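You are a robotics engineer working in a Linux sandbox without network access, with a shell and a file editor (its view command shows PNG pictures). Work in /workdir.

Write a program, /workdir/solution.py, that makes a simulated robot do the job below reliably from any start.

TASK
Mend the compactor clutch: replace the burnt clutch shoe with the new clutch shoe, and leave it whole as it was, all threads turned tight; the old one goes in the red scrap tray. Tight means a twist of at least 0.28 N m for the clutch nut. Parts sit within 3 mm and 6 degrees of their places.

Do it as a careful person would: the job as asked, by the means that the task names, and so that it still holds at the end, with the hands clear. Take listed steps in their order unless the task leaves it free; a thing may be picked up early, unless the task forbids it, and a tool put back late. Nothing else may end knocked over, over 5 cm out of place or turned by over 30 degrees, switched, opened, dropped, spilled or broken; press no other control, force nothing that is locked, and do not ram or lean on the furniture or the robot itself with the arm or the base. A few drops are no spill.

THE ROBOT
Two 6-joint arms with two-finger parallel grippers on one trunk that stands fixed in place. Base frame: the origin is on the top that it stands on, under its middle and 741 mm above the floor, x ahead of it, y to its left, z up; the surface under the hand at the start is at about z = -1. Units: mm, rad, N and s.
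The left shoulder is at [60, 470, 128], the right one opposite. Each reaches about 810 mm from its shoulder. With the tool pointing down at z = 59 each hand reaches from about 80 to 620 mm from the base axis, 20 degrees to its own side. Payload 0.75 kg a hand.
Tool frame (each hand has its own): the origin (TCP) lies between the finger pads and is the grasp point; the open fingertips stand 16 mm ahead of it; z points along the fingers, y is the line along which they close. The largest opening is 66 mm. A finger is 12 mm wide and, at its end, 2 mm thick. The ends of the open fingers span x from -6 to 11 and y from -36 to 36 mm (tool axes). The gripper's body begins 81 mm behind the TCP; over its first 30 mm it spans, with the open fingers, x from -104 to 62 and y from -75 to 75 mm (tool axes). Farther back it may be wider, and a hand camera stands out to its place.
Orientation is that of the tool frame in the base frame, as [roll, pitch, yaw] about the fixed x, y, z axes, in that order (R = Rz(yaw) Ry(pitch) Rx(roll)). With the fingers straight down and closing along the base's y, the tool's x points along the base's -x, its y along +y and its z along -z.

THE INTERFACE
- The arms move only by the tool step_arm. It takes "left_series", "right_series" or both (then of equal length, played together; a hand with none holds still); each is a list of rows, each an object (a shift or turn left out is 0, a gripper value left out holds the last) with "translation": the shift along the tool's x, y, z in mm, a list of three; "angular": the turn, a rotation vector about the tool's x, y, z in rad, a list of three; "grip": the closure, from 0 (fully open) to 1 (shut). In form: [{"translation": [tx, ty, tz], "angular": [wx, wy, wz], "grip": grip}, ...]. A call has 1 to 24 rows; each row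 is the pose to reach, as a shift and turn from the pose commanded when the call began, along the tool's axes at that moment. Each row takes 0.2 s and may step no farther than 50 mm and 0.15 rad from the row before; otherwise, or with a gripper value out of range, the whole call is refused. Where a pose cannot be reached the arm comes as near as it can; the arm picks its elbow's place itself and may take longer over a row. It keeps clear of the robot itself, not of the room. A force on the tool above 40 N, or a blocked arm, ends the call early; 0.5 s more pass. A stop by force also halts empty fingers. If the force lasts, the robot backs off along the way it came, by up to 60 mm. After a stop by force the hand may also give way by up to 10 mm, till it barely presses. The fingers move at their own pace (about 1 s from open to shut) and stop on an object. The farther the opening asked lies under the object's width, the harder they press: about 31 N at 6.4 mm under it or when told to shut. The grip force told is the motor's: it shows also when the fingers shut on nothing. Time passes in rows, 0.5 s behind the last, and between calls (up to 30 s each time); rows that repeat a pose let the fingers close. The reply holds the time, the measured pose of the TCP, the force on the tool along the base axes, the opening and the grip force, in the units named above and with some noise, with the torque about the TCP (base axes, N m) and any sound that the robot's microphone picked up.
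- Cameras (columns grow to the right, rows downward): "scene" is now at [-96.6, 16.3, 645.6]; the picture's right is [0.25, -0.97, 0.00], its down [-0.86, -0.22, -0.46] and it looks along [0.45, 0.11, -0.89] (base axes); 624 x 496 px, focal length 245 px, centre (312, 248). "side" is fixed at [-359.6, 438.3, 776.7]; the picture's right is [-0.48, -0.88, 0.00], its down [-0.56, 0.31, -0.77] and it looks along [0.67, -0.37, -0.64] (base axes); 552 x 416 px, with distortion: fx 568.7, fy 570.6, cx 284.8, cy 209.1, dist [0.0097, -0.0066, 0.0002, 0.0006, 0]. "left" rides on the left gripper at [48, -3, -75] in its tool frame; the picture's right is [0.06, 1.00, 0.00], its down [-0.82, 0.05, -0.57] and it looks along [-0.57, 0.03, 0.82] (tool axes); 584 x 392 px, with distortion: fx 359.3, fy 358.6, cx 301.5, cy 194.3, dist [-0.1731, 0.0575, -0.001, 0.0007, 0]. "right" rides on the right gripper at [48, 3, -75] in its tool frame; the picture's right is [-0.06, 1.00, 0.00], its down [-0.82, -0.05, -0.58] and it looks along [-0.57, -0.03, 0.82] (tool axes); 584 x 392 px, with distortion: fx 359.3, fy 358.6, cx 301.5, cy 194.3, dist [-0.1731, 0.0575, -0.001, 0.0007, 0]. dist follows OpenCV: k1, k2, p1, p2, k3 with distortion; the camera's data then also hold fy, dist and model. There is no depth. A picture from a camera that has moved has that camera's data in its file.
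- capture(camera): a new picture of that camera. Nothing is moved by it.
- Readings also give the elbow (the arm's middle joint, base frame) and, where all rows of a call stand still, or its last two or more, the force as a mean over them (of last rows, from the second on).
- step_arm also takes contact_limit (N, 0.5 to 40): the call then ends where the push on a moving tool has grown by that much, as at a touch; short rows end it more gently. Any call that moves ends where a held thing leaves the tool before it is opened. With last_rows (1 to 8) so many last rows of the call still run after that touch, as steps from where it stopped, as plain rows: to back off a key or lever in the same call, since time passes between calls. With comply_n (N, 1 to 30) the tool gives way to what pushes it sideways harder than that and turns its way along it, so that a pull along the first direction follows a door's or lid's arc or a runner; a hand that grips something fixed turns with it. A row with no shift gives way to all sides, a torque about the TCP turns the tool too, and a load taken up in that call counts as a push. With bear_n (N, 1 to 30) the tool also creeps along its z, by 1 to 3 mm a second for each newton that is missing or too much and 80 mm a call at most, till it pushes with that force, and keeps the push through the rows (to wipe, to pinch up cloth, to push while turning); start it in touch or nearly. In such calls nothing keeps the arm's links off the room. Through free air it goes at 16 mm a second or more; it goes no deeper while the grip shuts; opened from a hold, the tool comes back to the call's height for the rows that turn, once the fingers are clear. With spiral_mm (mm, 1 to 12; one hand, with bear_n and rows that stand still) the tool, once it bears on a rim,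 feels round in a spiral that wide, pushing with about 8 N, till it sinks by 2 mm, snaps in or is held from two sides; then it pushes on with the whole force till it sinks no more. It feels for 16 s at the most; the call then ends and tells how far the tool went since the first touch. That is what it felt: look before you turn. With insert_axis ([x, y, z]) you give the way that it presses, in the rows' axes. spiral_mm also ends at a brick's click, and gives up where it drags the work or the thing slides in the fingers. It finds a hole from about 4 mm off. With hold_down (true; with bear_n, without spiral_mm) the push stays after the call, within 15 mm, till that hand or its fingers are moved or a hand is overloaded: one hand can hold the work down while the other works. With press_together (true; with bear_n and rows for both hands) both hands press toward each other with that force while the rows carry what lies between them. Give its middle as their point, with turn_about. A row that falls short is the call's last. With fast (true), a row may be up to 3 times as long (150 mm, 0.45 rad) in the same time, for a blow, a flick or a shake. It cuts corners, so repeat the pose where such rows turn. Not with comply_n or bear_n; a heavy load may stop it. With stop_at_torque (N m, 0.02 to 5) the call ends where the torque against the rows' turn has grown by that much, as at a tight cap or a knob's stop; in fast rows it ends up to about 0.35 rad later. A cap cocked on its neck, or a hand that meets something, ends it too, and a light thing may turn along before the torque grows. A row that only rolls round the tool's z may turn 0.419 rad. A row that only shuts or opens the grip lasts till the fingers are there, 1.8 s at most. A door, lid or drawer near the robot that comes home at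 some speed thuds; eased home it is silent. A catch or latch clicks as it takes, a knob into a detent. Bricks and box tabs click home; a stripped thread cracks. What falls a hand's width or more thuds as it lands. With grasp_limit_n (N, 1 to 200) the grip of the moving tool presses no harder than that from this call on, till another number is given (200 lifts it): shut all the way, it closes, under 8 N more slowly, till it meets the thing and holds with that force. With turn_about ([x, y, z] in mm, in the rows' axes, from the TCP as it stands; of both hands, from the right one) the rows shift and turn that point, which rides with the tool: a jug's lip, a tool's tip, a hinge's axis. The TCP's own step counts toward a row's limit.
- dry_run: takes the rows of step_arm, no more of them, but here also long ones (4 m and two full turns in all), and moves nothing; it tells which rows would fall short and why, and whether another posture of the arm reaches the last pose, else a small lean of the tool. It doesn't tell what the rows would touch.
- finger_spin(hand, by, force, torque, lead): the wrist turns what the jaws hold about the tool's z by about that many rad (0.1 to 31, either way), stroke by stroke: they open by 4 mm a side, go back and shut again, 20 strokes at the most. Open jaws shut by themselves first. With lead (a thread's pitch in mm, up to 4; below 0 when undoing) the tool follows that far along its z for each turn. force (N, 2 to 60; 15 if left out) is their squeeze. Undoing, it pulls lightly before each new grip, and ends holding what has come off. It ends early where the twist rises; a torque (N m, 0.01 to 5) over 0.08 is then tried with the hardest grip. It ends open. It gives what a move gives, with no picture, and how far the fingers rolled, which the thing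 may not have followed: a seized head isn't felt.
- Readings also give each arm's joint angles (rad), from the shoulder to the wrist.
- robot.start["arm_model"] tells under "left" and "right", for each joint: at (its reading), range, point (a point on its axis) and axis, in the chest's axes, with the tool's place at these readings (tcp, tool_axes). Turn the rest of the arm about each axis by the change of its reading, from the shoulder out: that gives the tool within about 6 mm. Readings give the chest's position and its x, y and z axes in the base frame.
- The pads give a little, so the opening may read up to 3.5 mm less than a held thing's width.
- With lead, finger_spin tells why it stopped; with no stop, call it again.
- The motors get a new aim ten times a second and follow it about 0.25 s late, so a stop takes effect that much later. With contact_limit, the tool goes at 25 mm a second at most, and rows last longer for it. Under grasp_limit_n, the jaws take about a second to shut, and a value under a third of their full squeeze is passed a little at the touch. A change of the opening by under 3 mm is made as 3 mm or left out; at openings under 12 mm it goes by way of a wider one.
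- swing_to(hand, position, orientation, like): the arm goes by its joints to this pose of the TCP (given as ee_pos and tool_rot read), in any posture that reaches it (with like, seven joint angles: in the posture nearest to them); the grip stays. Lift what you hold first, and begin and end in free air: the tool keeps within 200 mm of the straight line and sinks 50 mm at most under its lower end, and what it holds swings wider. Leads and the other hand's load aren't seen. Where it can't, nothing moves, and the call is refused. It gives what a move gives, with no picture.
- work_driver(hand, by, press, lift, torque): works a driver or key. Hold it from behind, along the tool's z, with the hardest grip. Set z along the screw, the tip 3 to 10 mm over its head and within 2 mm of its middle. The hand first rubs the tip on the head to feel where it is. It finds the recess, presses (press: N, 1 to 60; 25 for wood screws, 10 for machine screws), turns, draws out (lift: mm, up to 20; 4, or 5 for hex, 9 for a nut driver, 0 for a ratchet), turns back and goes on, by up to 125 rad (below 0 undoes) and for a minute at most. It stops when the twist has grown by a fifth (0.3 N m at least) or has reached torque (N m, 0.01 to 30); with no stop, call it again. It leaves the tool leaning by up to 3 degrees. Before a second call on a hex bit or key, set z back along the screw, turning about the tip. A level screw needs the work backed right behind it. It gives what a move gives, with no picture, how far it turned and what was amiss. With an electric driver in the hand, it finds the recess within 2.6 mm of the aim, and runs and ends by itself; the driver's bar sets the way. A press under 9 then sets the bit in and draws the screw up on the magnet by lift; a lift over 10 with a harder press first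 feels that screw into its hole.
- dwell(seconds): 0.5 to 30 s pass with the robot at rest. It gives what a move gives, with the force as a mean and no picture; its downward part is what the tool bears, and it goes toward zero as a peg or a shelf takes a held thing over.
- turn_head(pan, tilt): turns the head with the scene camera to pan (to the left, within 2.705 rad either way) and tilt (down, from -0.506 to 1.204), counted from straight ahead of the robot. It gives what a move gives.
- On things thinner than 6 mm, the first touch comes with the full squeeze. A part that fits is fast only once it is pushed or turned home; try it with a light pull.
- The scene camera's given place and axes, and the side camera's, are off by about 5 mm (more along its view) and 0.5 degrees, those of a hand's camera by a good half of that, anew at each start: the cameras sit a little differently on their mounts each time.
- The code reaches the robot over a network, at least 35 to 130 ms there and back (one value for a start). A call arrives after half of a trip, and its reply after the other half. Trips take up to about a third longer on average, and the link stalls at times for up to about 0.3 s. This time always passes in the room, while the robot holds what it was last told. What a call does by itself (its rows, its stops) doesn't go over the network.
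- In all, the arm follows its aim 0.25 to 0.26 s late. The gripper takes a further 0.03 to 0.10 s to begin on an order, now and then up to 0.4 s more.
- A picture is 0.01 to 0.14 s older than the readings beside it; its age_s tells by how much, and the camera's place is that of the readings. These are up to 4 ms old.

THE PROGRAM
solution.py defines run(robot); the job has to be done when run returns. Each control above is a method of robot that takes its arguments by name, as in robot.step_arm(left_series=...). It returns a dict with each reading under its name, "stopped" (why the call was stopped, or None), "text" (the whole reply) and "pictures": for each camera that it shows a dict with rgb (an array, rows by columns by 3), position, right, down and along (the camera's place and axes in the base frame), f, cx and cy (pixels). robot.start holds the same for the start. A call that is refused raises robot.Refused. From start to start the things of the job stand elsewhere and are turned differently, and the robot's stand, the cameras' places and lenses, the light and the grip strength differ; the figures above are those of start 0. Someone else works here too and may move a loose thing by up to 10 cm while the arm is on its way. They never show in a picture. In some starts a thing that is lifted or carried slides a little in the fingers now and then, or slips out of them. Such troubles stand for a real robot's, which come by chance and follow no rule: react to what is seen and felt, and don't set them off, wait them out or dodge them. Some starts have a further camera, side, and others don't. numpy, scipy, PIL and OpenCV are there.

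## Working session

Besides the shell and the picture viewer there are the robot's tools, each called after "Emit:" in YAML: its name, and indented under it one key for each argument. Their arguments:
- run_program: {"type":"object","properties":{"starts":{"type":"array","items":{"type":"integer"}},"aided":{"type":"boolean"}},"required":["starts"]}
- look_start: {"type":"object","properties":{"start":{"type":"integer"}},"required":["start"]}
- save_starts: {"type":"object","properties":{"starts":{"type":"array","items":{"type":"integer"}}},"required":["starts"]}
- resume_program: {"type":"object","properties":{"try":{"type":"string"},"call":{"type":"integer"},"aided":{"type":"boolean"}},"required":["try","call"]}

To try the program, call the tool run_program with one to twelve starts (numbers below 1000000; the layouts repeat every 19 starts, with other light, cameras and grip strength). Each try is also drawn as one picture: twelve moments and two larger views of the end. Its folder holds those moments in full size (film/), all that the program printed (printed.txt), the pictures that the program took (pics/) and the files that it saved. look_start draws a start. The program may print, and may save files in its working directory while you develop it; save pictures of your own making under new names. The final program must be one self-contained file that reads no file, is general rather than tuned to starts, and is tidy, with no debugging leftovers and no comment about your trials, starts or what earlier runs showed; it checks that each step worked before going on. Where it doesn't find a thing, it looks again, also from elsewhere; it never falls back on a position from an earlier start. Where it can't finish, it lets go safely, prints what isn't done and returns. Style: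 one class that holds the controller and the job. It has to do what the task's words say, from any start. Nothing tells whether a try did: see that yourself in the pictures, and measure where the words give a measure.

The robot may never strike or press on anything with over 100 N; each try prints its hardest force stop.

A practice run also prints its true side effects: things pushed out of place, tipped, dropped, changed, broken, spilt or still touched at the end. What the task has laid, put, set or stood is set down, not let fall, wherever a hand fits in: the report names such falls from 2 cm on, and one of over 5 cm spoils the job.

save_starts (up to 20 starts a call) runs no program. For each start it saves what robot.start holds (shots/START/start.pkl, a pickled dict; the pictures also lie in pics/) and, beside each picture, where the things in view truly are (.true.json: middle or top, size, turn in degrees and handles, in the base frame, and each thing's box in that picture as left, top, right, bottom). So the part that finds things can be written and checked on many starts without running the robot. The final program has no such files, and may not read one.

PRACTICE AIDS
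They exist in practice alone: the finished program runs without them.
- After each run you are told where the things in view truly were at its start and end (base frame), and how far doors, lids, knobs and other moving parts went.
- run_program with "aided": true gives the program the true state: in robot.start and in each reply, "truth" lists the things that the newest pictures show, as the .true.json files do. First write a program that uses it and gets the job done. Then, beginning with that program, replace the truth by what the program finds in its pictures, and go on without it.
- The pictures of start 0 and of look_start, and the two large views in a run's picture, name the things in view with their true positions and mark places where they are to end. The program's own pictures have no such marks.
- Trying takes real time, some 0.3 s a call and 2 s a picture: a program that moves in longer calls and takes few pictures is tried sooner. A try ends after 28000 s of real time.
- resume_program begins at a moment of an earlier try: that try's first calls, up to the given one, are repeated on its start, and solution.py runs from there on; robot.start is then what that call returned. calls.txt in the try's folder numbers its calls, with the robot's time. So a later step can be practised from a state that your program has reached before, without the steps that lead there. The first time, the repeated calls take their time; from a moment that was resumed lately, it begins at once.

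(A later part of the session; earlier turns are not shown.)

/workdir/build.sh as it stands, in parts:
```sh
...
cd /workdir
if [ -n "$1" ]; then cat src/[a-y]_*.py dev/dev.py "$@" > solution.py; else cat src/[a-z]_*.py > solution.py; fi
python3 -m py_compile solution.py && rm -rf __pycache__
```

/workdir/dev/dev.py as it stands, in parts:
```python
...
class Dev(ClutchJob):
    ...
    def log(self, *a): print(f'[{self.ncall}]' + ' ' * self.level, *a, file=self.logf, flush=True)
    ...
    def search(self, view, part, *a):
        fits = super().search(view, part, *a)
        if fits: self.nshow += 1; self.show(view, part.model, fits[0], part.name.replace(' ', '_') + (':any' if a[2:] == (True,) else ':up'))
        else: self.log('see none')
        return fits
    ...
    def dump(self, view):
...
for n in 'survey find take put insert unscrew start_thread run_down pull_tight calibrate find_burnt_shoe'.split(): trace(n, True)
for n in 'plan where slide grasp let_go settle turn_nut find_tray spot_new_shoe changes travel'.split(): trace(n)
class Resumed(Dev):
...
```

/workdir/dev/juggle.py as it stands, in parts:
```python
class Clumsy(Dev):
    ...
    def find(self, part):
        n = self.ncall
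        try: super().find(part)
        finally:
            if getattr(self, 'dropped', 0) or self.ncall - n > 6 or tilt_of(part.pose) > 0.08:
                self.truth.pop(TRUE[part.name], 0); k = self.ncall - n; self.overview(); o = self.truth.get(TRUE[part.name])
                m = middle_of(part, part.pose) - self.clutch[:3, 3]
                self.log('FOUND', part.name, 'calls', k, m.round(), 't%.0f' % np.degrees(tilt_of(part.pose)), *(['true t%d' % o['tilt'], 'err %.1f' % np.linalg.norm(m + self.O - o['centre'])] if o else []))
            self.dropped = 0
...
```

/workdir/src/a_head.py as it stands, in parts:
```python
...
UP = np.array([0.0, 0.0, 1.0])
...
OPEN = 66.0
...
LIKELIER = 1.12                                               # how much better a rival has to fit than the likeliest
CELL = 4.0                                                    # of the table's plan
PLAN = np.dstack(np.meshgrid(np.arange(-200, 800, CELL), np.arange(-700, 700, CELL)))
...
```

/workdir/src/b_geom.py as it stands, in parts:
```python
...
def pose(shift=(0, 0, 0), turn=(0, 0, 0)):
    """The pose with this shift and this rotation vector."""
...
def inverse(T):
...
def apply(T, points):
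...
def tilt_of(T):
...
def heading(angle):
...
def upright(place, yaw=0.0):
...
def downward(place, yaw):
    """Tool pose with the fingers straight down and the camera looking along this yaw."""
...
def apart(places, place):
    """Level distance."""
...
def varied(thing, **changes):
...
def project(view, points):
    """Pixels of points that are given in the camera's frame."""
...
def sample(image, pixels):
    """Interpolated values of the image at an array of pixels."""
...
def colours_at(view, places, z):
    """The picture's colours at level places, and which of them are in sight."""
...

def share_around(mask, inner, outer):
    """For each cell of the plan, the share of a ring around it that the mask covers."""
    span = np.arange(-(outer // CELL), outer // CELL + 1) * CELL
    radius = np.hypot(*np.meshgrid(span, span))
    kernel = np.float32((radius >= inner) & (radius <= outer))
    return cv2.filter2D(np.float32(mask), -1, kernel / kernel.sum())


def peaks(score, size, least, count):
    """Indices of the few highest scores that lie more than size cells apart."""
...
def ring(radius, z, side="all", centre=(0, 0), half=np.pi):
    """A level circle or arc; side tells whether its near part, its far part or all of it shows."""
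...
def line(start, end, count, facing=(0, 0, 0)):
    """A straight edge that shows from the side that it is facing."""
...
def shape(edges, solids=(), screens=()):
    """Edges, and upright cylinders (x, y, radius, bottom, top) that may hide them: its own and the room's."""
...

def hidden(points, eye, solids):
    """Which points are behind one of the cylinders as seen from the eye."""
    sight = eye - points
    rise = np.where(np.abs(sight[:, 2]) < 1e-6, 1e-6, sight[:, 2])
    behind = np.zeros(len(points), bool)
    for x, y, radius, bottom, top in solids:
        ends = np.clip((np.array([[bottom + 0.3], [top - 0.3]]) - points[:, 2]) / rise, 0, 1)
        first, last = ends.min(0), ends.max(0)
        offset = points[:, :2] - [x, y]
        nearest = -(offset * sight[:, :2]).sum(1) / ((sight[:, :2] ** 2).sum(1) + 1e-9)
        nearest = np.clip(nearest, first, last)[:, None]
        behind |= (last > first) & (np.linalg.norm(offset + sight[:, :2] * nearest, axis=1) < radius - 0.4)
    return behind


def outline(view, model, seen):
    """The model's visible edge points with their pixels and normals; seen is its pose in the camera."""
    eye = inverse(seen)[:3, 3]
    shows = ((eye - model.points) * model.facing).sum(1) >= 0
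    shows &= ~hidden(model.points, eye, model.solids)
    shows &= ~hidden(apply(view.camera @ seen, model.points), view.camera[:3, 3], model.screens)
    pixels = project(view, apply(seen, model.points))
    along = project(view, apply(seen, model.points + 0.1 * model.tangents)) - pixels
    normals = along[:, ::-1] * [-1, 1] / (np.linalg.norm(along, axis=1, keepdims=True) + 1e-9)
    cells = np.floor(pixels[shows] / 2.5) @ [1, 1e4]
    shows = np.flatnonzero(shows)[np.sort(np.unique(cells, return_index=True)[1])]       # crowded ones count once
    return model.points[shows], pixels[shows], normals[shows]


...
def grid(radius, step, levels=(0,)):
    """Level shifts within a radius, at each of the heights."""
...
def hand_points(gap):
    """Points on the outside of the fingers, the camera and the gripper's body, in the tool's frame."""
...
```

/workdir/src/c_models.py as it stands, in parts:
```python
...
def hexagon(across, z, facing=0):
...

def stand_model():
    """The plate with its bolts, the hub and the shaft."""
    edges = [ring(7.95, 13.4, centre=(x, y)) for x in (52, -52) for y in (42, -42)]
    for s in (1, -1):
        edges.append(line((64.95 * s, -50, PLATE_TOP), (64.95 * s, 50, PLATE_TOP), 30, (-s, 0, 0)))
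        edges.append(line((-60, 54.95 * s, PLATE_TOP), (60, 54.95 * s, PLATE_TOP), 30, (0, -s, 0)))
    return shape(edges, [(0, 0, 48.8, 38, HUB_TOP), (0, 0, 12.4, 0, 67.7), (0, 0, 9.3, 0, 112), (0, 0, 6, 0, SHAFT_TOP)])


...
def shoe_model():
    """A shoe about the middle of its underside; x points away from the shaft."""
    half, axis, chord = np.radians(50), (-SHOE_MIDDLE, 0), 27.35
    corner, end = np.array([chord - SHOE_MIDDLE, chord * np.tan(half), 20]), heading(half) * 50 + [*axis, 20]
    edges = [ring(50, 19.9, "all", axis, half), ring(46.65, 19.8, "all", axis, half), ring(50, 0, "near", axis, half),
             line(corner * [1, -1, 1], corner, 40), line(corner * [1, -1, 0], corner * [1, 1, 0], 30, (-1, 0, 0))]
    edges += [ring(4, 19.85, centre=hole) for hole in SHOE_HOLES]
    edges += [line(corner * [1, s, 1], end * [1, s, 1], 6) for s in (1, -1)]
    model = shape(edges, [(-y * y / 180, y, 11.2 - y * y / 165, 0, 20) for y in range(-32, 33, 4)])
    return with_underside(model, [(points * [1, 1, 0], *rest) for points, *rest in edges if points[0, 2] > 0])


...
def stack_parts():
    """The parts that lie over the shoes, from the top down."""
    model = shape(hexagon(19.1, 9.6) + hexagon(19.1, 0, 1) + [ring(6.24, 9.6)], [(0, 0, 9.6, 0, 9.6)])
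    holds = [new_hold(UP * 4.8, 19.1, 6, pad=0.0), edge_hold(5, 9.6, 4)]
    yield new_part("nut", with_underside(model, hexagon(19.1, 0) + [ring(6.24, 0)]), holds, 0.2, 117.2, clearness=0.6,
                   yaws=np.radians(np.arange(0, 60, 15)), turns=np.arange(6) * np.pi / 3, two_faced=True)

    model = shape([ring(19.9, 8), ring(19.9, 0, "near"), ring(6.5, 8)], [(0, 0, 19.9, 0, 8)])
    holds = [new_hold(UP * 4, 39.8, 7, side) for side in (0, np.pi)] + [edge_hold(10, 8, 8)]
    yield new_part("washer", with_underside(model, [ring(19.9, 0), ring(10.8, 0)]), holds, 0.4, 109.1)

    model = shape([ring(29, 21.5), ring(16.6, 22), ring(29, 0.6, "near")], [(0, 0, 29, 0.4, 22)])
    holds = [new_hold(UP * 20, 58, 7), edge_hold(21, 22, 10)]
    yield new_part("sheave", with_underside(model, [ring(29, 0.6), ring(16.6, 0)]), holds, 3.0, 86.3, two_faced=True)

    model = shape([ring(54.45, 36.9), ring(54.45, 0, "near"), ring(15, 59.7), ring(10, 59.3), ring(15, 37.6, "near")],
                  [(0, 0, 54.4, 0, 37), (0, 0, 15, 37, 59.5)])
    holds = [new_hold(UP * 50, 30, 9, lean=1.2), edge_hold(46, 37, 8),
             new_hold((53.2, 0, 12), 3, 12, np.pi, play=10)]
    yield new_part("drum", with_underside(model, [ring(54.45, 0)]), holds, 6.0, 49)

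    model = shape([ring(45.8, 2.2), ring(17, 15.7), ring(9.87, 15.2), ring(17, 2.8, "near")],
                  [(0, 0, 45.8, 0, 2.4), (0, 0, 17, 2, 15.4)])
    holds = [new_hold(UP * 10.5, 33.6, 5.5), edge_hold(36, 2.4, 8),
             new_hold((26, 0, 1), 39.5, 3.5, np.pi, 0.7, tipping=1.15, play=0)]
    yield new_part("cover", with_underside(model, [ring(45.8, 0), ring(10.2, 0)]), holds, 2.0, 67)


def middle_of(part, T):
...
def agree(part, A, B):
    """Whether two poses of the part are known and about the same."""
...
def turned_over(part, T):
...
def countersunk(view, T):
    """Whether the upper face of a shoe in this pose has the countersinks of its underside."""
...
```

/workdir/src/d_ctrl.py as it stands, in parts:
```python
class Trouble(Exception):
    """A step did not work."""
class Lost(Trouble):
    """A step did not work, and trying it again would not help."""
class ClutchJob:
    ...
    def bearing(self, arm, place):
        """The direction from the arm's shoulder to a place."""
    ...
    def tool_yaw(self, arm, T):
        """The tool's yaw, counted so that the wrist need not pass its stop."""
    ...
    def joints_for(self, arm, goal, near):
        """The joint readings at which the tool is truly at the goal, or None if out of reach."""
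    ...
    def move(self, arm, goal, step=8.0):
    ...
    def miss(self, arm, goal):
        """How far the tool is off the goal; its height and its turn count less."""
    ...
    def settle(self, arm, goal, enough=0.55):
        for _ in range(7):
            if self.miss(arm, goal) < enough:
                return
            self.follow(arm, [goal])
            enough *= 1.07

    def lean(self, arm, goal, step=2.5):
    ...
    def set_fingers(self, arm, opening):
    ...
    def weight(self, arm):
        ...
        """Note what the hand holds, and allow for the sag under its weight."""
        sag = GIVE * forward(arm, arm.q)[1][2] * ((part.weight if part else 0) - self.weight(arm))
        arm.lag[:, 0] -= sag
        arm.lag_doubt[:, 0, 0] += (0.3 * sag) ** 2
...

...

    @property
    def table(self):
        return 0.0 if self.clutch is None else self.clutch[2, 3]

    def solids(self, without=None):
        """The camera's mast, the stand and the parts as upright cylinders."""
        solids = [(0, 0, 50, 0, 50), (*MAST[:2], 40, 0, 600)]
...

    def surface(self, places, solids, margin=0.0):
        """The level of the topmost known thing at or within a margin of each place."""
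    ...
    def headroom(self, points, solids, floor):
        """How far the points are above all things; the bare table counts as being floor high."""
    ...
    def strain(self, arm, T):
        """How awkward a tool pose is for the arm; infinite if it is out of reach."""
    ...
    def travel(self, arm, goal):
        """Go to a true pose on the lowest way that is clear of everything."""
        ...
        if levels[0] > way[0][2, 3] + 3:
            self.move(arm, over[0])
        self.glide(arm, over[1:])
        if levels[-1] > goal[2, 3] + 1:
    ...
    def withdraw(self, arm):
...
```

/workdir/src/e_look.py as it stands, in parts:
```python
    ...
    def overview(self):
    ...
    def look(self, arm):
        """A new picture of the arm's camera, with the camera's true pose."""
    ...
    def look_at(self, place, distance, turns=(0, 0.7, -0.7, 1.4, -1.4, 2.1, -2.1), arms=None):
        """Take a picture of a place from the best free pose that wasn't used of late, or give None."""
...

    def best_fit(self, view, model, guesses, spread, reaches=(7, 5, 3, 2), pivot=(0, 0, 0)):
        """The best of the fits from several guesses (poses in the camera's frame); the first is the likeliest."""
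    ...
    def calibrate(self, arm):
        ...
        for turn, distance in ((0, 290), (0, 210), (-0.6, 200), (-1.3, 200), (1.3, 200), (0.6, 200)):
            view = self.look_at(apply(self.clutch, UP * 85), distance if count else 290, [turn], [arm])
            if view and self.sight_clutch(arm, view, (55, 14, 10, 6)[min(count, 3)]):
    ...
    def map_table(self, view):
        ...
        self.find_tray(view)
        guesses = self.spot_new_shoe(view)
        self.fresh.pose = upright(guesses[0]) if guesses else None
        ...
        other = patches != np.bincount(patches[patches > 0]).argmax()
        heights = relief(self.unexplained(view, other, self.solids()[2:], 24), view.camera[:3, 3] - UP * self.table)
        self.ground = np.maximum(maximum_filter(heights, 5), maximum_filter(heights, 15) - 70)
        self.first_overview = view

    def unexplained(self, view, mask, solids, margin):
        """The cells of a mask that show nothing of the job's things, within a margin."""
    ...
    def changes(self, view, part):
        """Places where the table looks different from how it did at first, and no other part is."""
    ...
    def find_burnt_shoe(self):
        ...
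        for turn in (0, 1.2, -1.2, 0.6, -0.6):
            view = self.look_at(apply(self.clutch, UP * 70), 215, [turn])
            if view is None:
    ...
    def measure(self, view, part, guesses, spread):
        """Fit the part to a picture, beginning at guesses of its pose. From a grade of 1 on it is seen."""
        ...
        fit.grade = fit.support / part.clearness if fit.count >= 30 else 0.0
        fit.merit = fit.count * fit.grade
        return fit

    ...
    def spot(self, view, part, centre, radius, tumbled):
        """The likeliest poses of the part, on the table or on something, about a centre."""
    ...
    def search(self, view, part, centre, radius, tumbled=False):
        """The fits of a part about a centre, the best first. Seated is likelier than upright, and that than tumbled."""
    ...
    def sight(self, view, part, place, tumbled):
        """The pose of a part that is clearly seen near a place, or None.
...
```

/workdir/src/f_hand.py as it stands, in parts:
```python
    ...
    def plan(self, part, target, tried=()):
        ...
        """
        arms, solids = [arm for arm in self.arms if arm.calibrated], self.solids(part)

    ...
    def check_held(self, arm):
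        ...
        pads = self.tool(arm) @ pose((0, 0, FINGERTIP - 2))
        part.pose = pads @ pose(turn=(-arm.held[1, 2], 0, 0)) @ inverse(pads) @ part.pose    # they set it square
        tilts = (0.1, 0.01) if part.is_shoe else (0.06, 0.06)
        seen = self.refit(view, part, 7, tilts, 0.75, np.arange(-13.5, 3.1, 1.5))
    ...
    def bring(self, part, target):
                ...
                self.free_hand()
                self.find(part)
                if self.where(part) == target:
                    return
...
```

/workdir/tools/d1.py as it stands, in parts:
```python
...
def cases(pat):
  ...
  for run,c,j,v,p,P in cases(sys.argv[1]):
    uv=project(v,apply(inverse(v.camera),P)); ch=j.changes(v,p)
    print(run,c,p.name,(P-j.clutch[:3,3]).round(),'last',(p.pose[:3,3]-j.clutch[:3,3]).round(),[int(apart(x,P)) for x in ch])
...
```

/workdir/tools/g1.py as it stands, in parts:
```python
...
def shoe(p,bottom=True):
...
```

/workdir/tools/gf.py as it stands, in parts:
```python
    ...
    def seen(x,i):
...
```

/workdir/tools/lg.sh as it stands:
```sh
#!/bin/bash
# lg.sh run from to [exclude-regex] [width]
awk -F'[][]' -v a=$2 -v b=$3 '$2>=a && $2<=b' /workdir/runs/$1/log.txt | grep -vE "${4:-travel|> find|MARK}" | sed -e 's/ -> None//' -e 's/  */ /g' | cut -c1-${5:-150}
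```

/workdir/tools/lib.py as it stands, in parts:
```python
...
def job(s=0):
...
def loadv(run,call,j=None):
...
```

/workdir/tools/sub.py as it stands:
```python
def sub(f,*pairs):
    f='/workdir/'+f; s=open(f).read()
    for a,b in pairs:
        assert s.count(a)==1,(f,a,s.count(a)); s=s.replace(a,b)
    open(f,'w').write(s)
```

View /workdir/view/a.png

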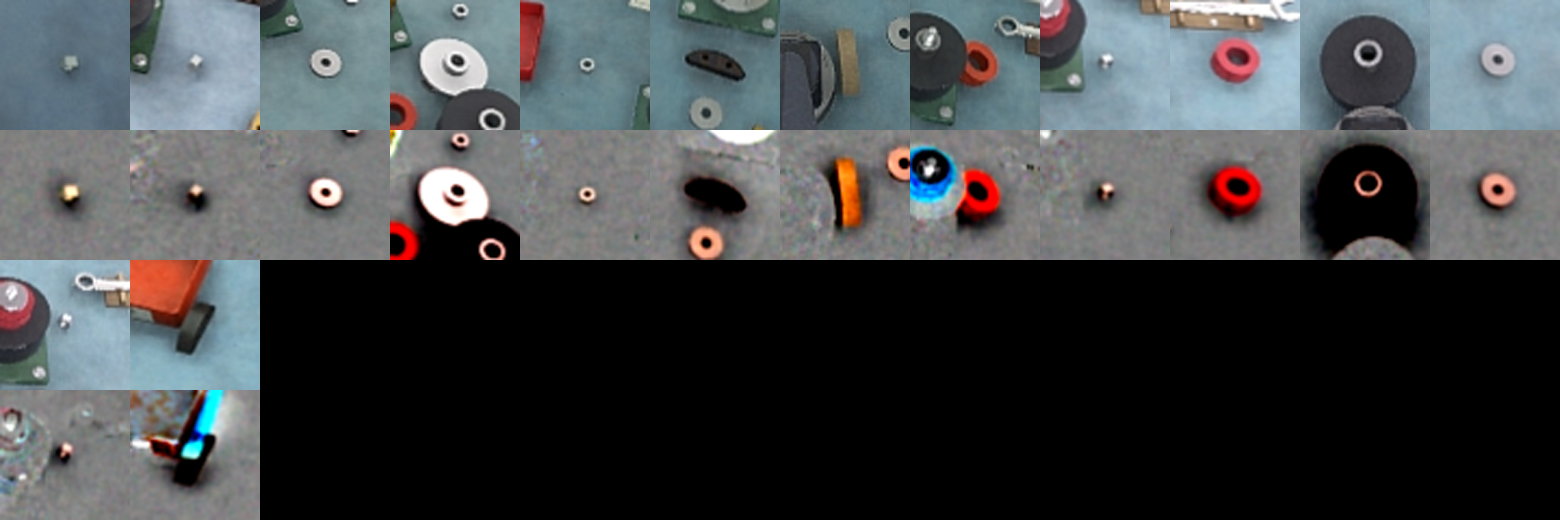

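```bash
cd /workdir && tools/lg.sh 032_start3 558 668 'travel|settle|MARK|> |let_go|:up|where' 175 | head -40; python3 tools/vv.py 3 0.55 032_start17:1220,1222,1223,1224 ; tools/lg.sh 032_start17 1216 1226 'travel|settle|MARK|> |let_go|where' 120
```

```text
[563] see new_shoe:any sup 0.90 n 146 [-103.1 36. 9. ] y-104.5 t90.8
[565] see new_shoe:any sup 0.89 n 200 [-103.5 33.2 11.2] y-97.9 t90.3
[566] FOUND new shoe calls 7 [-93. 32. 11.] t90 true t90 err 1.2
[572] see new_shoe sup 0.99 n 73 [-84.2 31.3 10.3] y-98.5 t89.7
[582] see new_shoe sup 0.27 n 48 [-135.5 -143. 32.3] y152.0 t23.5
[582] held [ 2.18 10.4 17.75] t90.1 change [0. 0. 0.] [0. 0. 0.] False
[596] see none
[596] see new_shoe:any sup 0.81 n 176 [-149.1 -133.4 10.4] y-139.4 t91.2
[598] see none
[598] see new_shoe:any sup 1.00 n 82 [-149.4 -135.3 9.9] y-64.9 t84.3
[599] FOUND new shoe calls 7 [-141. -141. 11.] t96 true t90 err 2.3
[604] see new_shoe sup 0.89 n 101 [-131.4 -148.8 8.3] y-68.4 t99.4
[613] see new_shoe sup 0.19 n 33 [-192.3 139.1 28.9] y148.7 t30.0
[613] held [ 3.02 -9.76 17.09] t83.1 change [0. 0. 0.] [0. 0. 0.] False
[629] see new_shoe:any sup 0.77 n 172 [-192.5 142. 9.8] y73.8 t88.9
[631] see none
[631] see new_shoe:any sup 1.00 n 94 [-209.6 153.4 8.8] y124.0 t96.3
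[632] FOUND new shoe calls 7 [-201. 149. 8.] t84 true t90 err 5.2
[637] see new_shoe sup 0.93 n 66 [-191.4 143.6 9.7] y104.7 t83.8
[651] see new_shoe sup 0.22 n 37 [-175.5 -143.5 35.1] y162.1 t23.5
[651] held [ 1.97 -9.67 16.62] t89.7 change [0. 0. 0.] [0. 0. 0.] False
[665] see new_shoe:any sup 1.00 n 208 [-161.9 -145.6 -0.4] y154.3 t0.3
[667] see new_shoe:any sup 0.92 n 187 [-162.2 -146. 0.8] y154.5 t0.5
[1219] DROP sheave | r [ 5. -62.2 178. ] t3.0 F[-0.5 -0.7 -3.1] Tz0.02 gap57.0/32.6 part[ 3.6 -65.4 149.4]
[1220] !! step_arm heard: thudTraceback (most recent call last):
  File "/workdir/tools/vv.py", line 9, in <module>
    h,w=ims[0].shape[:2]; W=np.zeros((h*((len(ims)+cols-1)//cols),w*cols,3),np.uint8)
        ~~~^^^
IndexError: list index out of range
```

View /workdir/view/a.png

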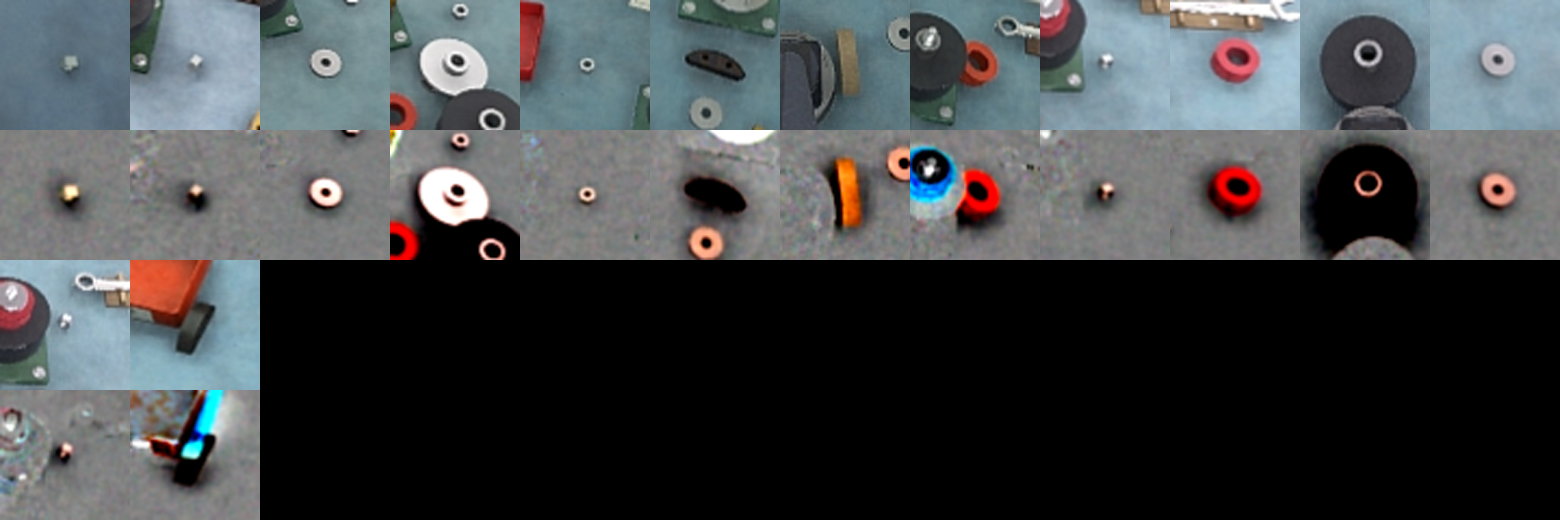

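```bash
cd /workdir && tools/lg.sh 032_start3 566 594 'MARK|> |:up|where' 230 | grep -vE "see|FOUND|settle"; awk -F'[][]' '$2>=1227 && $2<=1250' runs/032_start17/log.txt | grep -E "see" | grep -v ":up" | cut -c1-90 | head -12;  awk -F'[][]' '$2>=566 && $2<=594' runs/032_start3/log.txt | grep -E "plan|slide|grasp|let_go" | sed 's/  */ /g' | cut -c1-200
```

```text
[582] held [ 2.18 10.4 17.75] t90.1 change [0. 0. 0.] [0. 0. 0.] False
[1228]  see none
[1228]  see none
[1230]  see none
[1230]  see none
[1235]  see none
[1235]  see sheave:any sup 0.58 n 47 [-125.3 -474.3   28.9] y-172.8 t34.1
[1237]  see none
[1237]  see none
[1243]  see sheave:any sup 0.89 n 151 [ 17.9 -86.1   9.9] y-41.6 t16.4
[1245]  see none
[1245]  see sheave:any sup 0.91 n 150 [ 20.3 -84.6  11.2] y2.3 t16.5
[1248]  see none
[567] plan new shoe on the clutch (<[235.5 -71.9 28.7] y-105 t179.9>) -> (right grip(w20 back[-1. -0. 0.] rest34 c3.4) on the table <[ 210.4 -256. 4.6] y0 t34.0>) | r [-148. 11.1 82.1] t0.3 F[ 0. -2.9
[576] grasp new shoe -> None | r [-94.5 31.2 28.2] t4.0 F[1.3 1.6 2. ] Tz-0.03 gap19.8/32.8
[578] slide to (8.00) -> 8.23 | r [-95.2 30.2 36.5] t4.2 F[-0.6 -0.7 -3.4] Tz-0.03 gap19.8/33.1 part[-85. 30.2 18.5]
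[588] slide to (-20) -> -9.21 | r [-117.3 -155.2 31.3] t56.2 F[-3.4 -2.8 11.8] Tz-0.47 gap19.8/32.8 part[-123.9 -148.8 12.8]
[590] let_go -> None | r [-118.2 -155.4 32.1] t56.4 F[-1.2 -0.5 -0.8] Tz-0.01 gap29.7/0.1
```

```bash
cd /workdir && python3 tools/vv.py 3 0.55 032_start3:582,613,651 032_start17:1243,1245; awk -F'[][]' '$2>=1246 && $2<=1300' runs/032_start17/log.txt | grep -E "see" | grep -v ":up" | grep -v none| cut -c1-90 | head -12;  awk -F'[][]' '$2>=600 && $2<=662' runs/032_start3/log.txt | grep -E "plan|slide|grasp|let_go" | sed 's/  */ /g' | cut -c1-170
```

```text
[1248]  see sheave:any sup 0.43 n 43 [ 28.1 -29.9 100.7] y63.5 t35.5
[1250]  see sheave:any sup 0.75 n 66 [ 32.  -20.1 107.7] y67.1 t42.5
[1254]  see sheave:any sup 0.80 n 40 [62.6 -4.4 36.9] y-104.1 t74.4
[1256]  see sheave:any sup 0.84 n 36 [ 17.1   6.2 118.4] y-4.1 t90.4
[1259]  see sheave:any sup 0.41 n 28 [ 25.7  -2.3 123. ] y68.1 t51.3
[1263]  see sheave:any sup 0.61 n 41 [-92.7  -7.6  40.5] y69.5 t42.0
[1265]  see sheave:any sup 0.59 n 84 [-78.6   8.1  33.5] y71.3 t55.6
[1270]  see sheave:any sup 0.86 n 43 [36.6  1.3 85.9] y-0.0 t0.7
[1273]  see sheave:any sup 0.41 n 49 [ -0.    0.4 119.3] y77.1 t1.2
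[1277]  see sheave:any sup 0.51 n 36 [ 29.  -47.1 101.8] y71.9 t58.5
[1279]  see sheave:any sup 0.42 n 65 [-71.4   1.3  23.8] y89.6 t72.7
[1281]  see sheave:any sup 0.57 n 80 [-65.4   6.5  21.9] y70.7 t62.1
[600] plan new shoe on the clutch (<[235.5 -71.9 28.7] y-105 t179.9> <[245.7 -78.8 26.5] y85 t174.8>) -> (right grip(w20 back[-0.99 -0. 0.12] rest27 c3.5) on the table <[
[607] grasp new shoe -> None | r [-140.4 -136.9 21.5] t17.7 F[-0.9 1.1 5.1] Tz-0.02 gap19.8/33.3
[609] slide to (8.00) -> 9.19 | r [-140.3 -136.8 30.7] t17.6 F[-0.2 0.2 -3.3] Tz-0.06 gap19.8/33.0 part[-131.2 -148.6 17.5]
[621] slide to (-20) -> -14.31 | r [-182.1 139. 22.9] t56.2 F[ 0.2 -5.8 9.3] Tz-0.64 gap19.8/32.9 part[-191.2 140.6 5.3]
[623] let_go -> None | r [-183.1 139.2 24.1] t56.7 F[ 0.1 -2.2 3.8] Tz-0.01 gap29.4/0.1
[633] plan new shoe on the clutch (<[235.5 -71.9 28.7] y-105 t179.9> <[245.7 -78.8 26.5] y85 t174.8> <[ 197.8 -245.4 25.5] y-124 t167.0>) -> (right grip(w20 back[-0.98 -0
[644] grasp new shoe -> None | r [-196.8 150.5 27. ] t8.3 F[ 0.8 -1.7 -0.7] Tz0.01 gap19.8/32.9
[647] slide to (8.00) -> 9.10 | r [-196.8 150.8 36.1] t8.4 F[ 0.2 1.1 -3. ] Tz0.03 gap19.8/33.3 part[-191.4 143.9 18.8]
[658] slide to (-20) -> -16.25 | r [-158.4 -141.5 24.1] t56.0 F[ 1.8 -1.3 6.9] Tz0.01 gap19.8/33.3 part[-167. -140.9 6.8]
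[660] let_go -> None | r [-158.7 -141.5 24.5] t56.2 F[-0.2 0.1 -1.4] Tz-0.05 gap30.0/0.1
```

View /workdir/view/a.png

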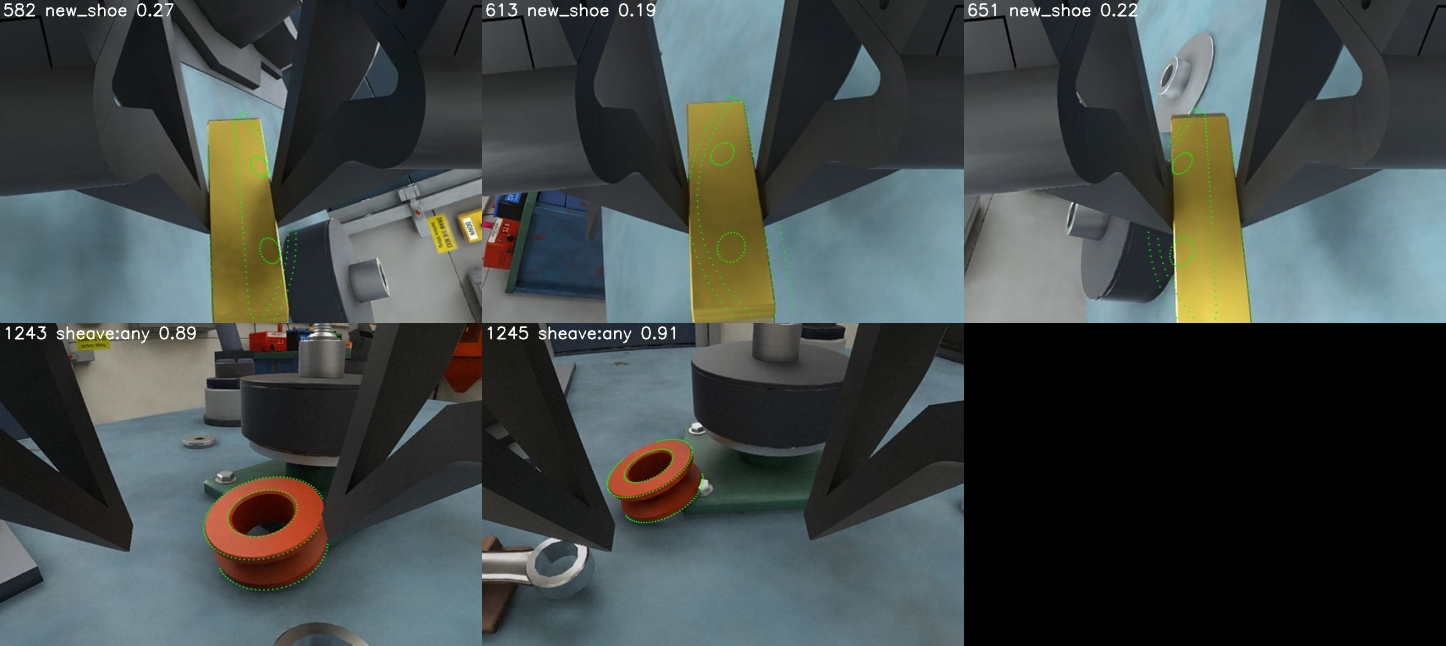

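```bash
cd /workdir && python3 tools/s5.py 4 032_start17:1240:1246:sheave:16,-87,18; cat > /tmp/t.py <<'E'
exec(open('/workdir/tools/lib.py').read())
R=[]
for c in (1243,1245):
    j=job(); v=loadv('032_start17',c,j); p=j.stack[2]
    T=j.sight(v,p,j.clutch[:3,3]+[16,-80,25],True); R.append(T); print(middle_of(p,T)-j.clutch[:3,3],T[:3,2])
print(agree(p,*R))
E
python3 /tmp/t.py; awk -F'[][]' '$2>=1237 && $2<=1249' runs/032_start17/log.txt | cut -c1-140
```

```text
[ 16.81 -88.48  20.  ] [-0.06 -0.28  0.96]
[ 19.71 -87.62  21.81] [-0.07 -0.28  0.96]
True
[1237]  see none
[1237]  see none
[1242]  travel <[ 269.7 -317.7   50.4] y-46 t148.5> -> None | r [  34.7 -134.7   60.2] t31.5 F[ 1.2 -0.1  0.4] Tz0.01 gap66.0/0.1
[1243]  see sheave:up sup 0.35 n 61 [ 11.  -84.4   0.1] y0.1 t1.3
[1243]  see sheave:any sup 0.89 n 151 [ 17.9 -86.1   9.9] y-41.6 t16.4
[1244]  travel <[ 347.9 -262.8   69. ] y-14 t162.8> -> None | r [113.3 -76.4  78.3] t17.3 F[-2.4 -1.5 -1.1] Tz-0.05 gap66.0/0.0
[1245]  see none
[1245]  see sheave:any sup 0.91 n 150 [ 20.3 -84.6  11.2] y2.3 t16.5
[1247]  travel <[ 187.9 -160.7  147.3] y158 t180.0> -> None | r [-46.8  24.  159. ] t0.6 F[-0.2 -1.   0.5] Tz0.02 gap66.0/0.1
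[1248]  see none
[1248]  see sheave:any sup 0.43 n 43 [ 28.1 -29.9 100.7] y63.5 t35.5
[1249]  travel <[ 213.7 -136.3  147.3] y118 t180.0> -> None | r [-21.5  46.9 156. ] t0.5 F[-0.8 -2.6 -0.4] Tz0.04 gap66.0/0.0Traceback (most recent call last):
  File "/workdir/tools/s5.py", line 13, in <module>
    tile(ims,7)
    ~~~~^^^^^^^
  File "<string>", line 5, in tile
ValueError: max() iterable argument is empty
```

```bash
cd /workdir && python3 - <<'E'
exec(open('tools/sub.py').read())
sub('src/b_geom.py',('''def share_around(''','''def difference(view, first):
    """A view that holds 1 where the picture has changed since the first, and 0 elsewhere."""
    change = np.log((view.smooth + 8) / (first.smooth + 8))
    return varied(view, smooth=np.float32(np.abs(change - np.median(change, axis=(0, 1))).max(-1) > 0.15))


def share_around('''))
sub('src/c_models.py',
('''def stand_model():''','''def posts(corners, height):
    return [line((x, y, 0), (x, y, height), int(height * 0.7)) for x, y, _ in corners]


def stand_model():'''),
('''    model = shape(edges, [(-y * y / 180, y, 11.2 - y * y / 165, 0, 20) for y in range(-32, 33, 4)])
''','''    model = shape(edges + posts([corner, end, corner * [1, -1, 1], end * [1, -1, 1]], 20),
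                  [(-y * y / 180, y, 11.2 - y * y / 165, 0, 20) for y in range(-32, 33, 4)])
'''),
('''    model = shape(hexagon(19.1, 9.6) + hexagon(19.1, 0, 1) + [ring(6.24, 9.6)], [(0, 0, 9.6, 0, 9.6)])
''','''    sides = hexagon(19.1, 0, 1) + posts([heading((k + 0.5) * np.pi / 3) * 10.9 for k in range(6)], 9.6)
    model = shape(sides + hexagon(19.1, 9.6) + [ring(6.24, 9.6)], [(0, 0, 9.6, 0, 9.6)])
'''))
sub('src/d_ctrl.py',
('''            if self.miss(arm, goal) < enough:
                return
''','''            if self.miss(arm, goal) < enough:
                return
            if np.linalg.norm(arm.force + UP * self.weight(arm)) > 16:
                raise Trouble(f"something is in the way of the {arm.name} hand")
'''),
('''            self.move(arm, over[0])
        self.glide''','''            straight = downward(over[0][:3, 3], self.tool_yaw(arm, over[0]))
            self.move(arm, min(over[0], straight, key=lambda T: self.joints_for(arm, T, arm.q) is None))
        self.glide'''))
sub('src/f_hand.py',
('''        part.pose = pads @ pose(turn=(-arm.held[1, 2], 0, 0)) @ inverse(pads) @ part.pose    # they set it square
''','''        skew = (arm.held @ arm.grip.pose)[2, 1]
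        part.pose = pads @ pose(turn=(-skew, 0, 0)) @ inverse(pads) @ part.pose         # the pads set it square
'''))
s=open('src/e_look.py').read()
def cut(a,b,new):
    global s
    i=s.index('    def '+a+'('); k=s.index('    def '+b+'('); s=s[:i]+new+s[k:]
cut('look_at','best_fit','''    def look_at(self, place, distances, turns=(0, 0.7, -0.7, 1.4, -1.4, 2.1, -2.1), arms=None):
        """Take a picture of a place from the best free pose that wasn't used of late, or give None."""
        options, solids = [], self.solids()
        screens = solids[apart(solids, place) > solids[:, 2] + 1]
        for arm, turn, lean, distance in product(arms or self.ready_arms, turns, (0, 0.3, 0.55), distances):
            T = downward(place, self.bearing(arm, place) + turn) @ pose(turn=(0, -lean, 0))
            T = T @ pose(-apply(arm.mount, UP * distance))
            if T[0, 3] > -60 and self.headroom(apply(T, hand_points(OPEN)), solids, 0) > 10:
                eye = (T @ arm.mount)[:3, 3]
                cost = 4 * lean + 6 * distance / distances[0] + 5 * hidden(place + grid(20, 20), eye, screens).mean()
                cost += 3 * (arm is not self.arm) + 4 * any(apart(eye, old) < 0.3 * distance for old in self.eyes)
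                options.append((self.strain(arm, T) + cost, arm, T))
        cost, arm, T = min(options, key=lambda option: option[0], default=(np.inf, None, None))
        if cost == np.inf:
            return None
        self.eyes = self.eyes[-2:] + [(T @ arm.mount)[:3, 3]]
        try:
            self.travel(arm, T)
        except Trouble:
            return None
        if arm.gap < OPEN - 4:
            self.set_fingers(arm, OPEN)
        return self.look(arm)

''')
s=s.replace('distance if count else 290, [turn], [arm])','[distance if count else 290], [turn], [arm])').replace('UP * 70), 215, [turn])','UP * 70), [215], [turn])')
s=s.replace('''self.unexplained(view, other, self.solids()[2:], 24), view''','''self.unexplained(view, other, 24), view''')
s=s.replace('''        self.first_overview = view
''','''        for guess in guesses:                       # these places are always to count as changed
            pixel = project(view, apply(inverse(view.camera), guess))
            cv2.circle(view.smooth, pixel.astype(int).tolist(), 16, (0, 0, 0), -1)
        self.first_overview = view
''')
cut('unexplained','spot_new_shoe','''    def unexplained(self, view, mask, margin, without=None):
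        """The cells of a mask that show nothing of the job's things, within a margin."""
        cells, solids, rest = np.c_[PLAN[mask], np.full(mask.sum(), self.table)], self.solids(without)[2:], mask.copy()
        known = self.surface(cells, solids, margin + 4) > self.table
        rest[mask] = ~(known | hidden(cells, view.camera[:3, 3], solids + [0, 0, margin - 4, 0, 0]))
        return rest

    def strays(self, part, change):
        """Places where the table has changed and no other part is."""
        changed, shown = colours_at(change, PLAN, self.table)
        changed = self.unexplained(change, shown & (changed > 0.5) & (self.ground < 100), 8, part)
        cells, eye = peaks(share_around(changed, 0, part.radius + 4), 14, 0.15, 8), change.camera[:3, 3]
        places = [np.r_[PLAN[cell], self.table] for cell in cells]
        return [place + (eye - place) * part.height / 2 / (eye - place)[2] for place in places]

''')
cut('search','where','''    def search(self, view, part, centre, radius, change=None):
        """The fits of a part about a centre, the best first. Seated is likelier than upright, and that than tumbled.

        A part that has gone astray is sought in every stance, and preferably where the overview has changed.
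        """
        trials = [(T, [3, 3, 1.5, 0.015, 0.015, 0.1], LIKELIER) for T in self.spot(view, part, centre, radius, False)]
        if change:
            trials += [(T, [8, 8, 8, 0.2, 0.2, 0.2], 1) for T in self.spot(view, part, centre, radius, True)]
        fits = [varied(self.measure(view, part, [T], spread), odds=odds) for T, spread, odds in trials]
        for fit in fits if change else []:
            points = apply(fit.pose, part.model.points)
            changed = sample(change.smooth, project(change, apply(inverse(change.camera), points)))
            if np.mean(changed + hidden(points, change.camera[:3, 3], self.solids(part)[2:])) < 0.3:
                fit.grade *= 0.75
        if part.seat is not None and apart((self.clutch @ part.seat)[:3, 3], centre) < radius:
            guesses = [self.clutch @ part.seat @ upright(UP * height, yaw)
                       for height in np.arange(0, part.entry - part.seat[2, 3] + 2, 3)
                       for yaw in ([0] if part.is_shoe else part.yaws)]
            fits.append(varied(self.measure(view, part, guesses, [0.8, 0.8, 2, 0.02, 0.02, 0.1]), odds=LIKELIER ** 2))
        return sorted((fit for fit in fits if self.credible(view, part, fit)),
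                      key=lambda fit: (fit.grade < 1, -fit.count * fit.grade * fit.odds))

    def credible(self, view, part, fit):
        """Whether enough of the part shows for a fit, it rests on something, and it isn't another shoe."""
        middle, points = middle_of(part, fit.pose), apply(fit.pose, part.model.points)
        twins = [shoe for shoe in self.parts if shoe.is_shoe and shoe is not part and shoe.pose is not None]
        if part.is_shoe and any(np.linalg.norm(middle_of(shoe, shoe.pose) - middle) < 17 for shoe in twins):
            return False
        doubt = 0.025 * fit.seen[2, 3]
        if points[:, 2].min() < self.table - 1.5 * doubt or self.headroom(points, self.solids(part), 1) > doubt:
            return False
        return fit.count > 0.35 * len(outline(view, part.model, fit.seen)[0])

    def sight(self, part, place, change=None):
        """Look at a place from close by. Gives the part's pose if it is clearly seen there, or else None."""
        view = self.look_at(place, (135 + 1.3 * part.radius) * np.array([1, 1.25, 1.5]))
        fits = self.search(view, part, place, 45, change) if view else []
        if not fits or fits[0].grade < 1:
            return None
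        found = fits[0].pose
        if part.two_faced:                          # on its edge it has likely turned the lesser way
            likely = np.diag(UP) if part.pose is None or abs(found[2, 2]) > 0.5 else part.pose[:3, :3] * [1, 1, 2]
            found = max(found, turned_over(part, found), key=lambda T: (T[:3, :3] * likely).sum())
        if part is self.fresh and found[2, 2] > 0.5 and countersunk(view, found):
            return turned_over(part, found)
        return found

    def haunts(self, part, last, change):
        """Places where a part may be: the last, those where the table has changed, and those about the clutch."""
        yield last
        yield from sorted(self.strays(part, change), key=lambda place: apart(place, last))[:4]
        around = [self.clutch[:3, 3] + 75 * heading(angle) + UP * 30 for angle in np.arange(7) * 0.9]
        yield from sorted(around + [self.clutch[:3, 3] + UP * 90], key=lambda place: apart(place, last))
        for centre in sorted(np.r_[last[:2], self.table] + grid(320, 140), key=lambda centre: apart(centre, last)):
            view = self.look_at(centre + UP * part.height, [290])
            fits = self.search(view, part, centre, 110, change)[:2] if view else []
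            yield from (middle_of(part, fit.pose) for fit in fits if fit.grade > 0.8)

    def find(self, part):
        """See that a part is where it is thought to be, or else look for it till two sightings agree."""
        last = self.clutch[:3, 3] if part.pose is None else middle_of(part, part.pose)
        last = np.r_[last[:2], min(last[2], self.surface(last[None], self.solids(part))[0] + part.height / 2)]
        found, known = self.sight(part, last), [part.pose]
        if agree(part, found, part.pose):
            return found
        if self.arm:
            self.withdraw(self.arm)
        change = difference(self.overview(), self.first_overview)
        for place in self.haunts(part, last, change):
            for patience in (True, False, False, False):
                found = self.sight(part, place, change)
                if any(agree(part, found, T) for T in known):
                    return found
                if found is not None:
                    known.append(found)
                    place = middle_of(part, found)
                elif not patience:
                    break
        raise Lost(f"the {part.name} was not found")

''')
s=s.replace('''        fit.merit = fit.count * fit.grade
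''','')
open('src/e_look.py','w').write(s)
sub('src/f_hand.py',('                self.find(part)\n','                part.pose = self.find(part)\n'),('arms, solids = [arm for arm in self.arms if arm.calibrated], self.solids(part)','arms, solids = self.ready_arms, self.solids(part)'))
sub('src/d_ctrl.py',('''    def solids(self''','''    @property
    def ready_arms(self):
        return [arm for arm in self.arms if arm.calibrated]

    def solids(self'''))
sub('dev/dev.py',("(':any' if a[2:] == (True,) else ':up')","(':any' if a[2:] and a[2] else ':up')"),("spot_new_shoe changes travel","spot_new_shoe strays travel"))
sub('dev/juggle.py',("try: super().find(part)","try: part.pose = super().find(part); return part.pose"))
sub('tools/d1.py',("ch=j.changes(v,p)","ch=j.strays(p,difference(v,j.first_overview))"))
E
./build.sh && python3 tools/d1.py '032_*'
cat > tools/d2.py <<'E'
# offline: stray search on the hand views after each overview of a search; stores all credible fits
__name__0=__name__; __name__='x'; exec(open('/workdir/tools/d1.py').read())
from multiprocessing import Pool
cv2.setNumThreads(1)
C=list(cases(sys.argv[1])); W=[]
for k,(run,c,j,v,p,P) in enumerate(C):
    L=open(f'/workdir/runs/{run}/log.txt').read()
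    end=min([int(m[1]) for m in re.finditer(r'\[(\d+)\] +FOUND',L) if int(m[1])>c]); beg=max(int(m[1]) for m in re.finditer(r'\[(\d+)\] +> find',L) if int(m[1])<c)
    cs=sorted({int(m[1]) for m in re.finditer(r'\[(\d+)\] +see',L) if beg<int(m[1])<=end})
    W+=[(k,x) for x in sorted(set(cs[:7 if p.is_shoe else 24]+cs[-2:]))]
def one(w):
    run,c,j,v,p,P=C[w[0]]; ch=difference(v,j.first_overview); h=loadv(run,w[1]); d=135+1.3*p.radius
    centre=apply(h.camera,UP*d); out=[]
    for f in j.search(h,p,centre,45,ch)[:1]:
        out=(f.grade,f.count,np.linalg.norm(middle_of(p,f.pose)-P),np.degrees(tilt_of(f.pose)),np.sqrt(np.linalg.eigvalsh(f.doubt[:3,:3]).max())/f.seen[2,3]*100,np.degrees(np.arcsin(abs(f.seen[:3,2]@f.seen[:3,3])/np.linalg.norm(f.seen[:3,3]))),*(middle_of(p,f.pose)-j.clutch[:3,3]))
    return run[9:],w[1],p.name,apart(centre,P),out
import __main__; __main__.one=one; one.__module__='__main__'
R=Pool(2).map(one,W,1); pickle.dump(R,open('/workdir/view/d2.pkl','wb')); print(len(R))
for r in R:
    if r[3]<45 or r[4] and r[4][0]>=1: print(*r[:3],'off%d'%r[3],'g%.2f n%d err%d t%d sd%.1f%% edge%d at %d,%d,%d'%r[4] if r[4] else '-')
E
timeout 570 python3 tools/d2.py '032_*'
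```

```text
032_start11 134 nut [-250.  -95.   10.] last [ -8. -38. 137.] [7, 364]
032_start12 135 nut [ -58. -107.    9.] last [-14. -94.  66.] [4, 768, 146, 561]
032_start15 162 washer [ -89. -102.    4.] last [-41. -52. 129.] [2]
032_start15 380 cover [ -71. -129.   15.] last [ -8. -33. 148.] [5, 202, 248, 57, 177, 64, 157, 144]
032_start17 128 nut [103. 125.   5.] last [ 39.  56. 102.] [4, 689]
032_start17 715 burnt shoe [-104.   33.   10.] last [-38.  27.  67.] [3, 196]
032_start17 812 new shoe [-205.  118.   11.] last [-68.   4.  67.] [135, 7, 323, 526]
032_start17 1226 sheave [ 16. -87.  18.] last [  4. -65. 149.] [247, 14, 444, 54]
032_start3 114 nut [-15. -96.  10.] last [-21. -53. 112.] [3, 532]
032_start3 335 sheave [   6. -243.   11.] last [ 15. -94. 107.] [15, 44, 55]
032_start3 787 drum [-231.  116.   30.] last [-19.  -0. 145.] [9, 55, 47, 59, 66, 115, 75, 173]
032_start3 985 washer [-203. -108.    4.] last [-14. -10. 145.] [165, 2, 223]
032_start3 1052 nut [ 39. -96.  10.] last [-21. -62. 110.] [179, 3, 210, 555]
032_start8 329 burnt shoe [ 80. 207.  12.] last [ 81. 167.  62.] [194, 178, 520, 234, 6, 169, 585, 140]
```

```bash
cd /workdir && python3 - <<'E'
exec(open('tools/sub.py').read())
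s=open('src/b_geom.py').read(); i=s.index('def hidden('); k=s.index('def outline(')
s=s[:i]+'''def hidden(points, eye, solids):
    """Which points are behind one of the cylinders as seen from the eye."""
    x, y, radius, bottom, top = np.reshape(solids, (-1, 5)).T[..., None]
    x, y, z = points[:, 0] - x, points[:, 1] - y, points[:, 2]
    dx, dy, dz = (eye - points).T + 1e-9
    low, high = ((bottom + 0.3 - z) / dz).clip(0, 1), ((top - 0.3 - z) / dz).clip(0, 1)
    nearest = (-(x * dx + y * dy) / (dx * dx + dy * dy)).clip(np.minimum(low, high), np.maximum(low, high))
    return ((low != high) & ((x + dx * nearest) ** 2 + (y + dy * nearest) ** 2 < (radius - 0.4) ** 2)).any(0)


'''+s[k:]; open('src/b_geom.py','w').write(s)
sub('src/e_look.py',('''        cells, eye = peaks(share_around(changed, 0, part.radius + 4), 14, 0.15, 8), change.camera[:3, 3]
        places = [np.r_[PLAN[cell], self.table] for cell in cells]
''','''        cells = peaks(share_around(changed, 0, part.radius + 4), int(9 + part.radius / CELL), 0.15, 8)
        places, eye = [np.r_[PLAN[cell], self.table] for cell in cells], change.camera[:3, 3]
'''))
E
sed -i 's/f.merit/f.count*f.grade/' tools/s6.py; python3 -m cProfile -s tottime tools/s6.py 031_start30 316 burnt -24,204,11 | sed -n '1,2p;19,32p' | cut -c1-150
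```

```text
2568 20 13.058162450790405
[0. 3. 2.] [0.25 0.93 0.26] [-0.07 -0.25  0.97] -> [-1.  0.  1.] [ 0.25  0.97 -0.  ] g1.20 n189 True 231
   ncalls  tottime  percall  cumtime  percall filename:lineno(function)
     2568    3.493    0.001   12.517    0.005 <string>:421(edge_scores)
     2571    3.047    0.001    3.060    0.001 _shape_base_impl.py:676(dstack)
    11466    2.799    0.000    2.982    0.000 <string>:217(project)
     2928    1.047    0.000    1.047    0.000 {remap}
     2568    0.467    0.000    0.467    0.000 {built-in method numpy._core._multiarray_umath.c_einsum}
     5416    0.445    0.000    0.616    0.000 <string>:347(hidden)
     2708    0.237    0.000    1.456    0.001 <string>:357(outline)
    31942    0.210    0.000    0.210    0.000 {method 'reduce' of 'numpy.ufunc' objects}
    11466    0.157    0.000    0.166    0.000 shape_base.py:380(stack)
    26946    0.152    0.000    0.152    0.000 {Rodrigues}
    26705    0.146    0.000    0.152    0.000 <string>:74(apply)
     2928    0.093    0.000    0.121    0.000 fromnumeric.py:1533(resize)
     7760    0.093    0.000    0.121    0.000 _index_tricks_impl.py:344(__getitem__)
```

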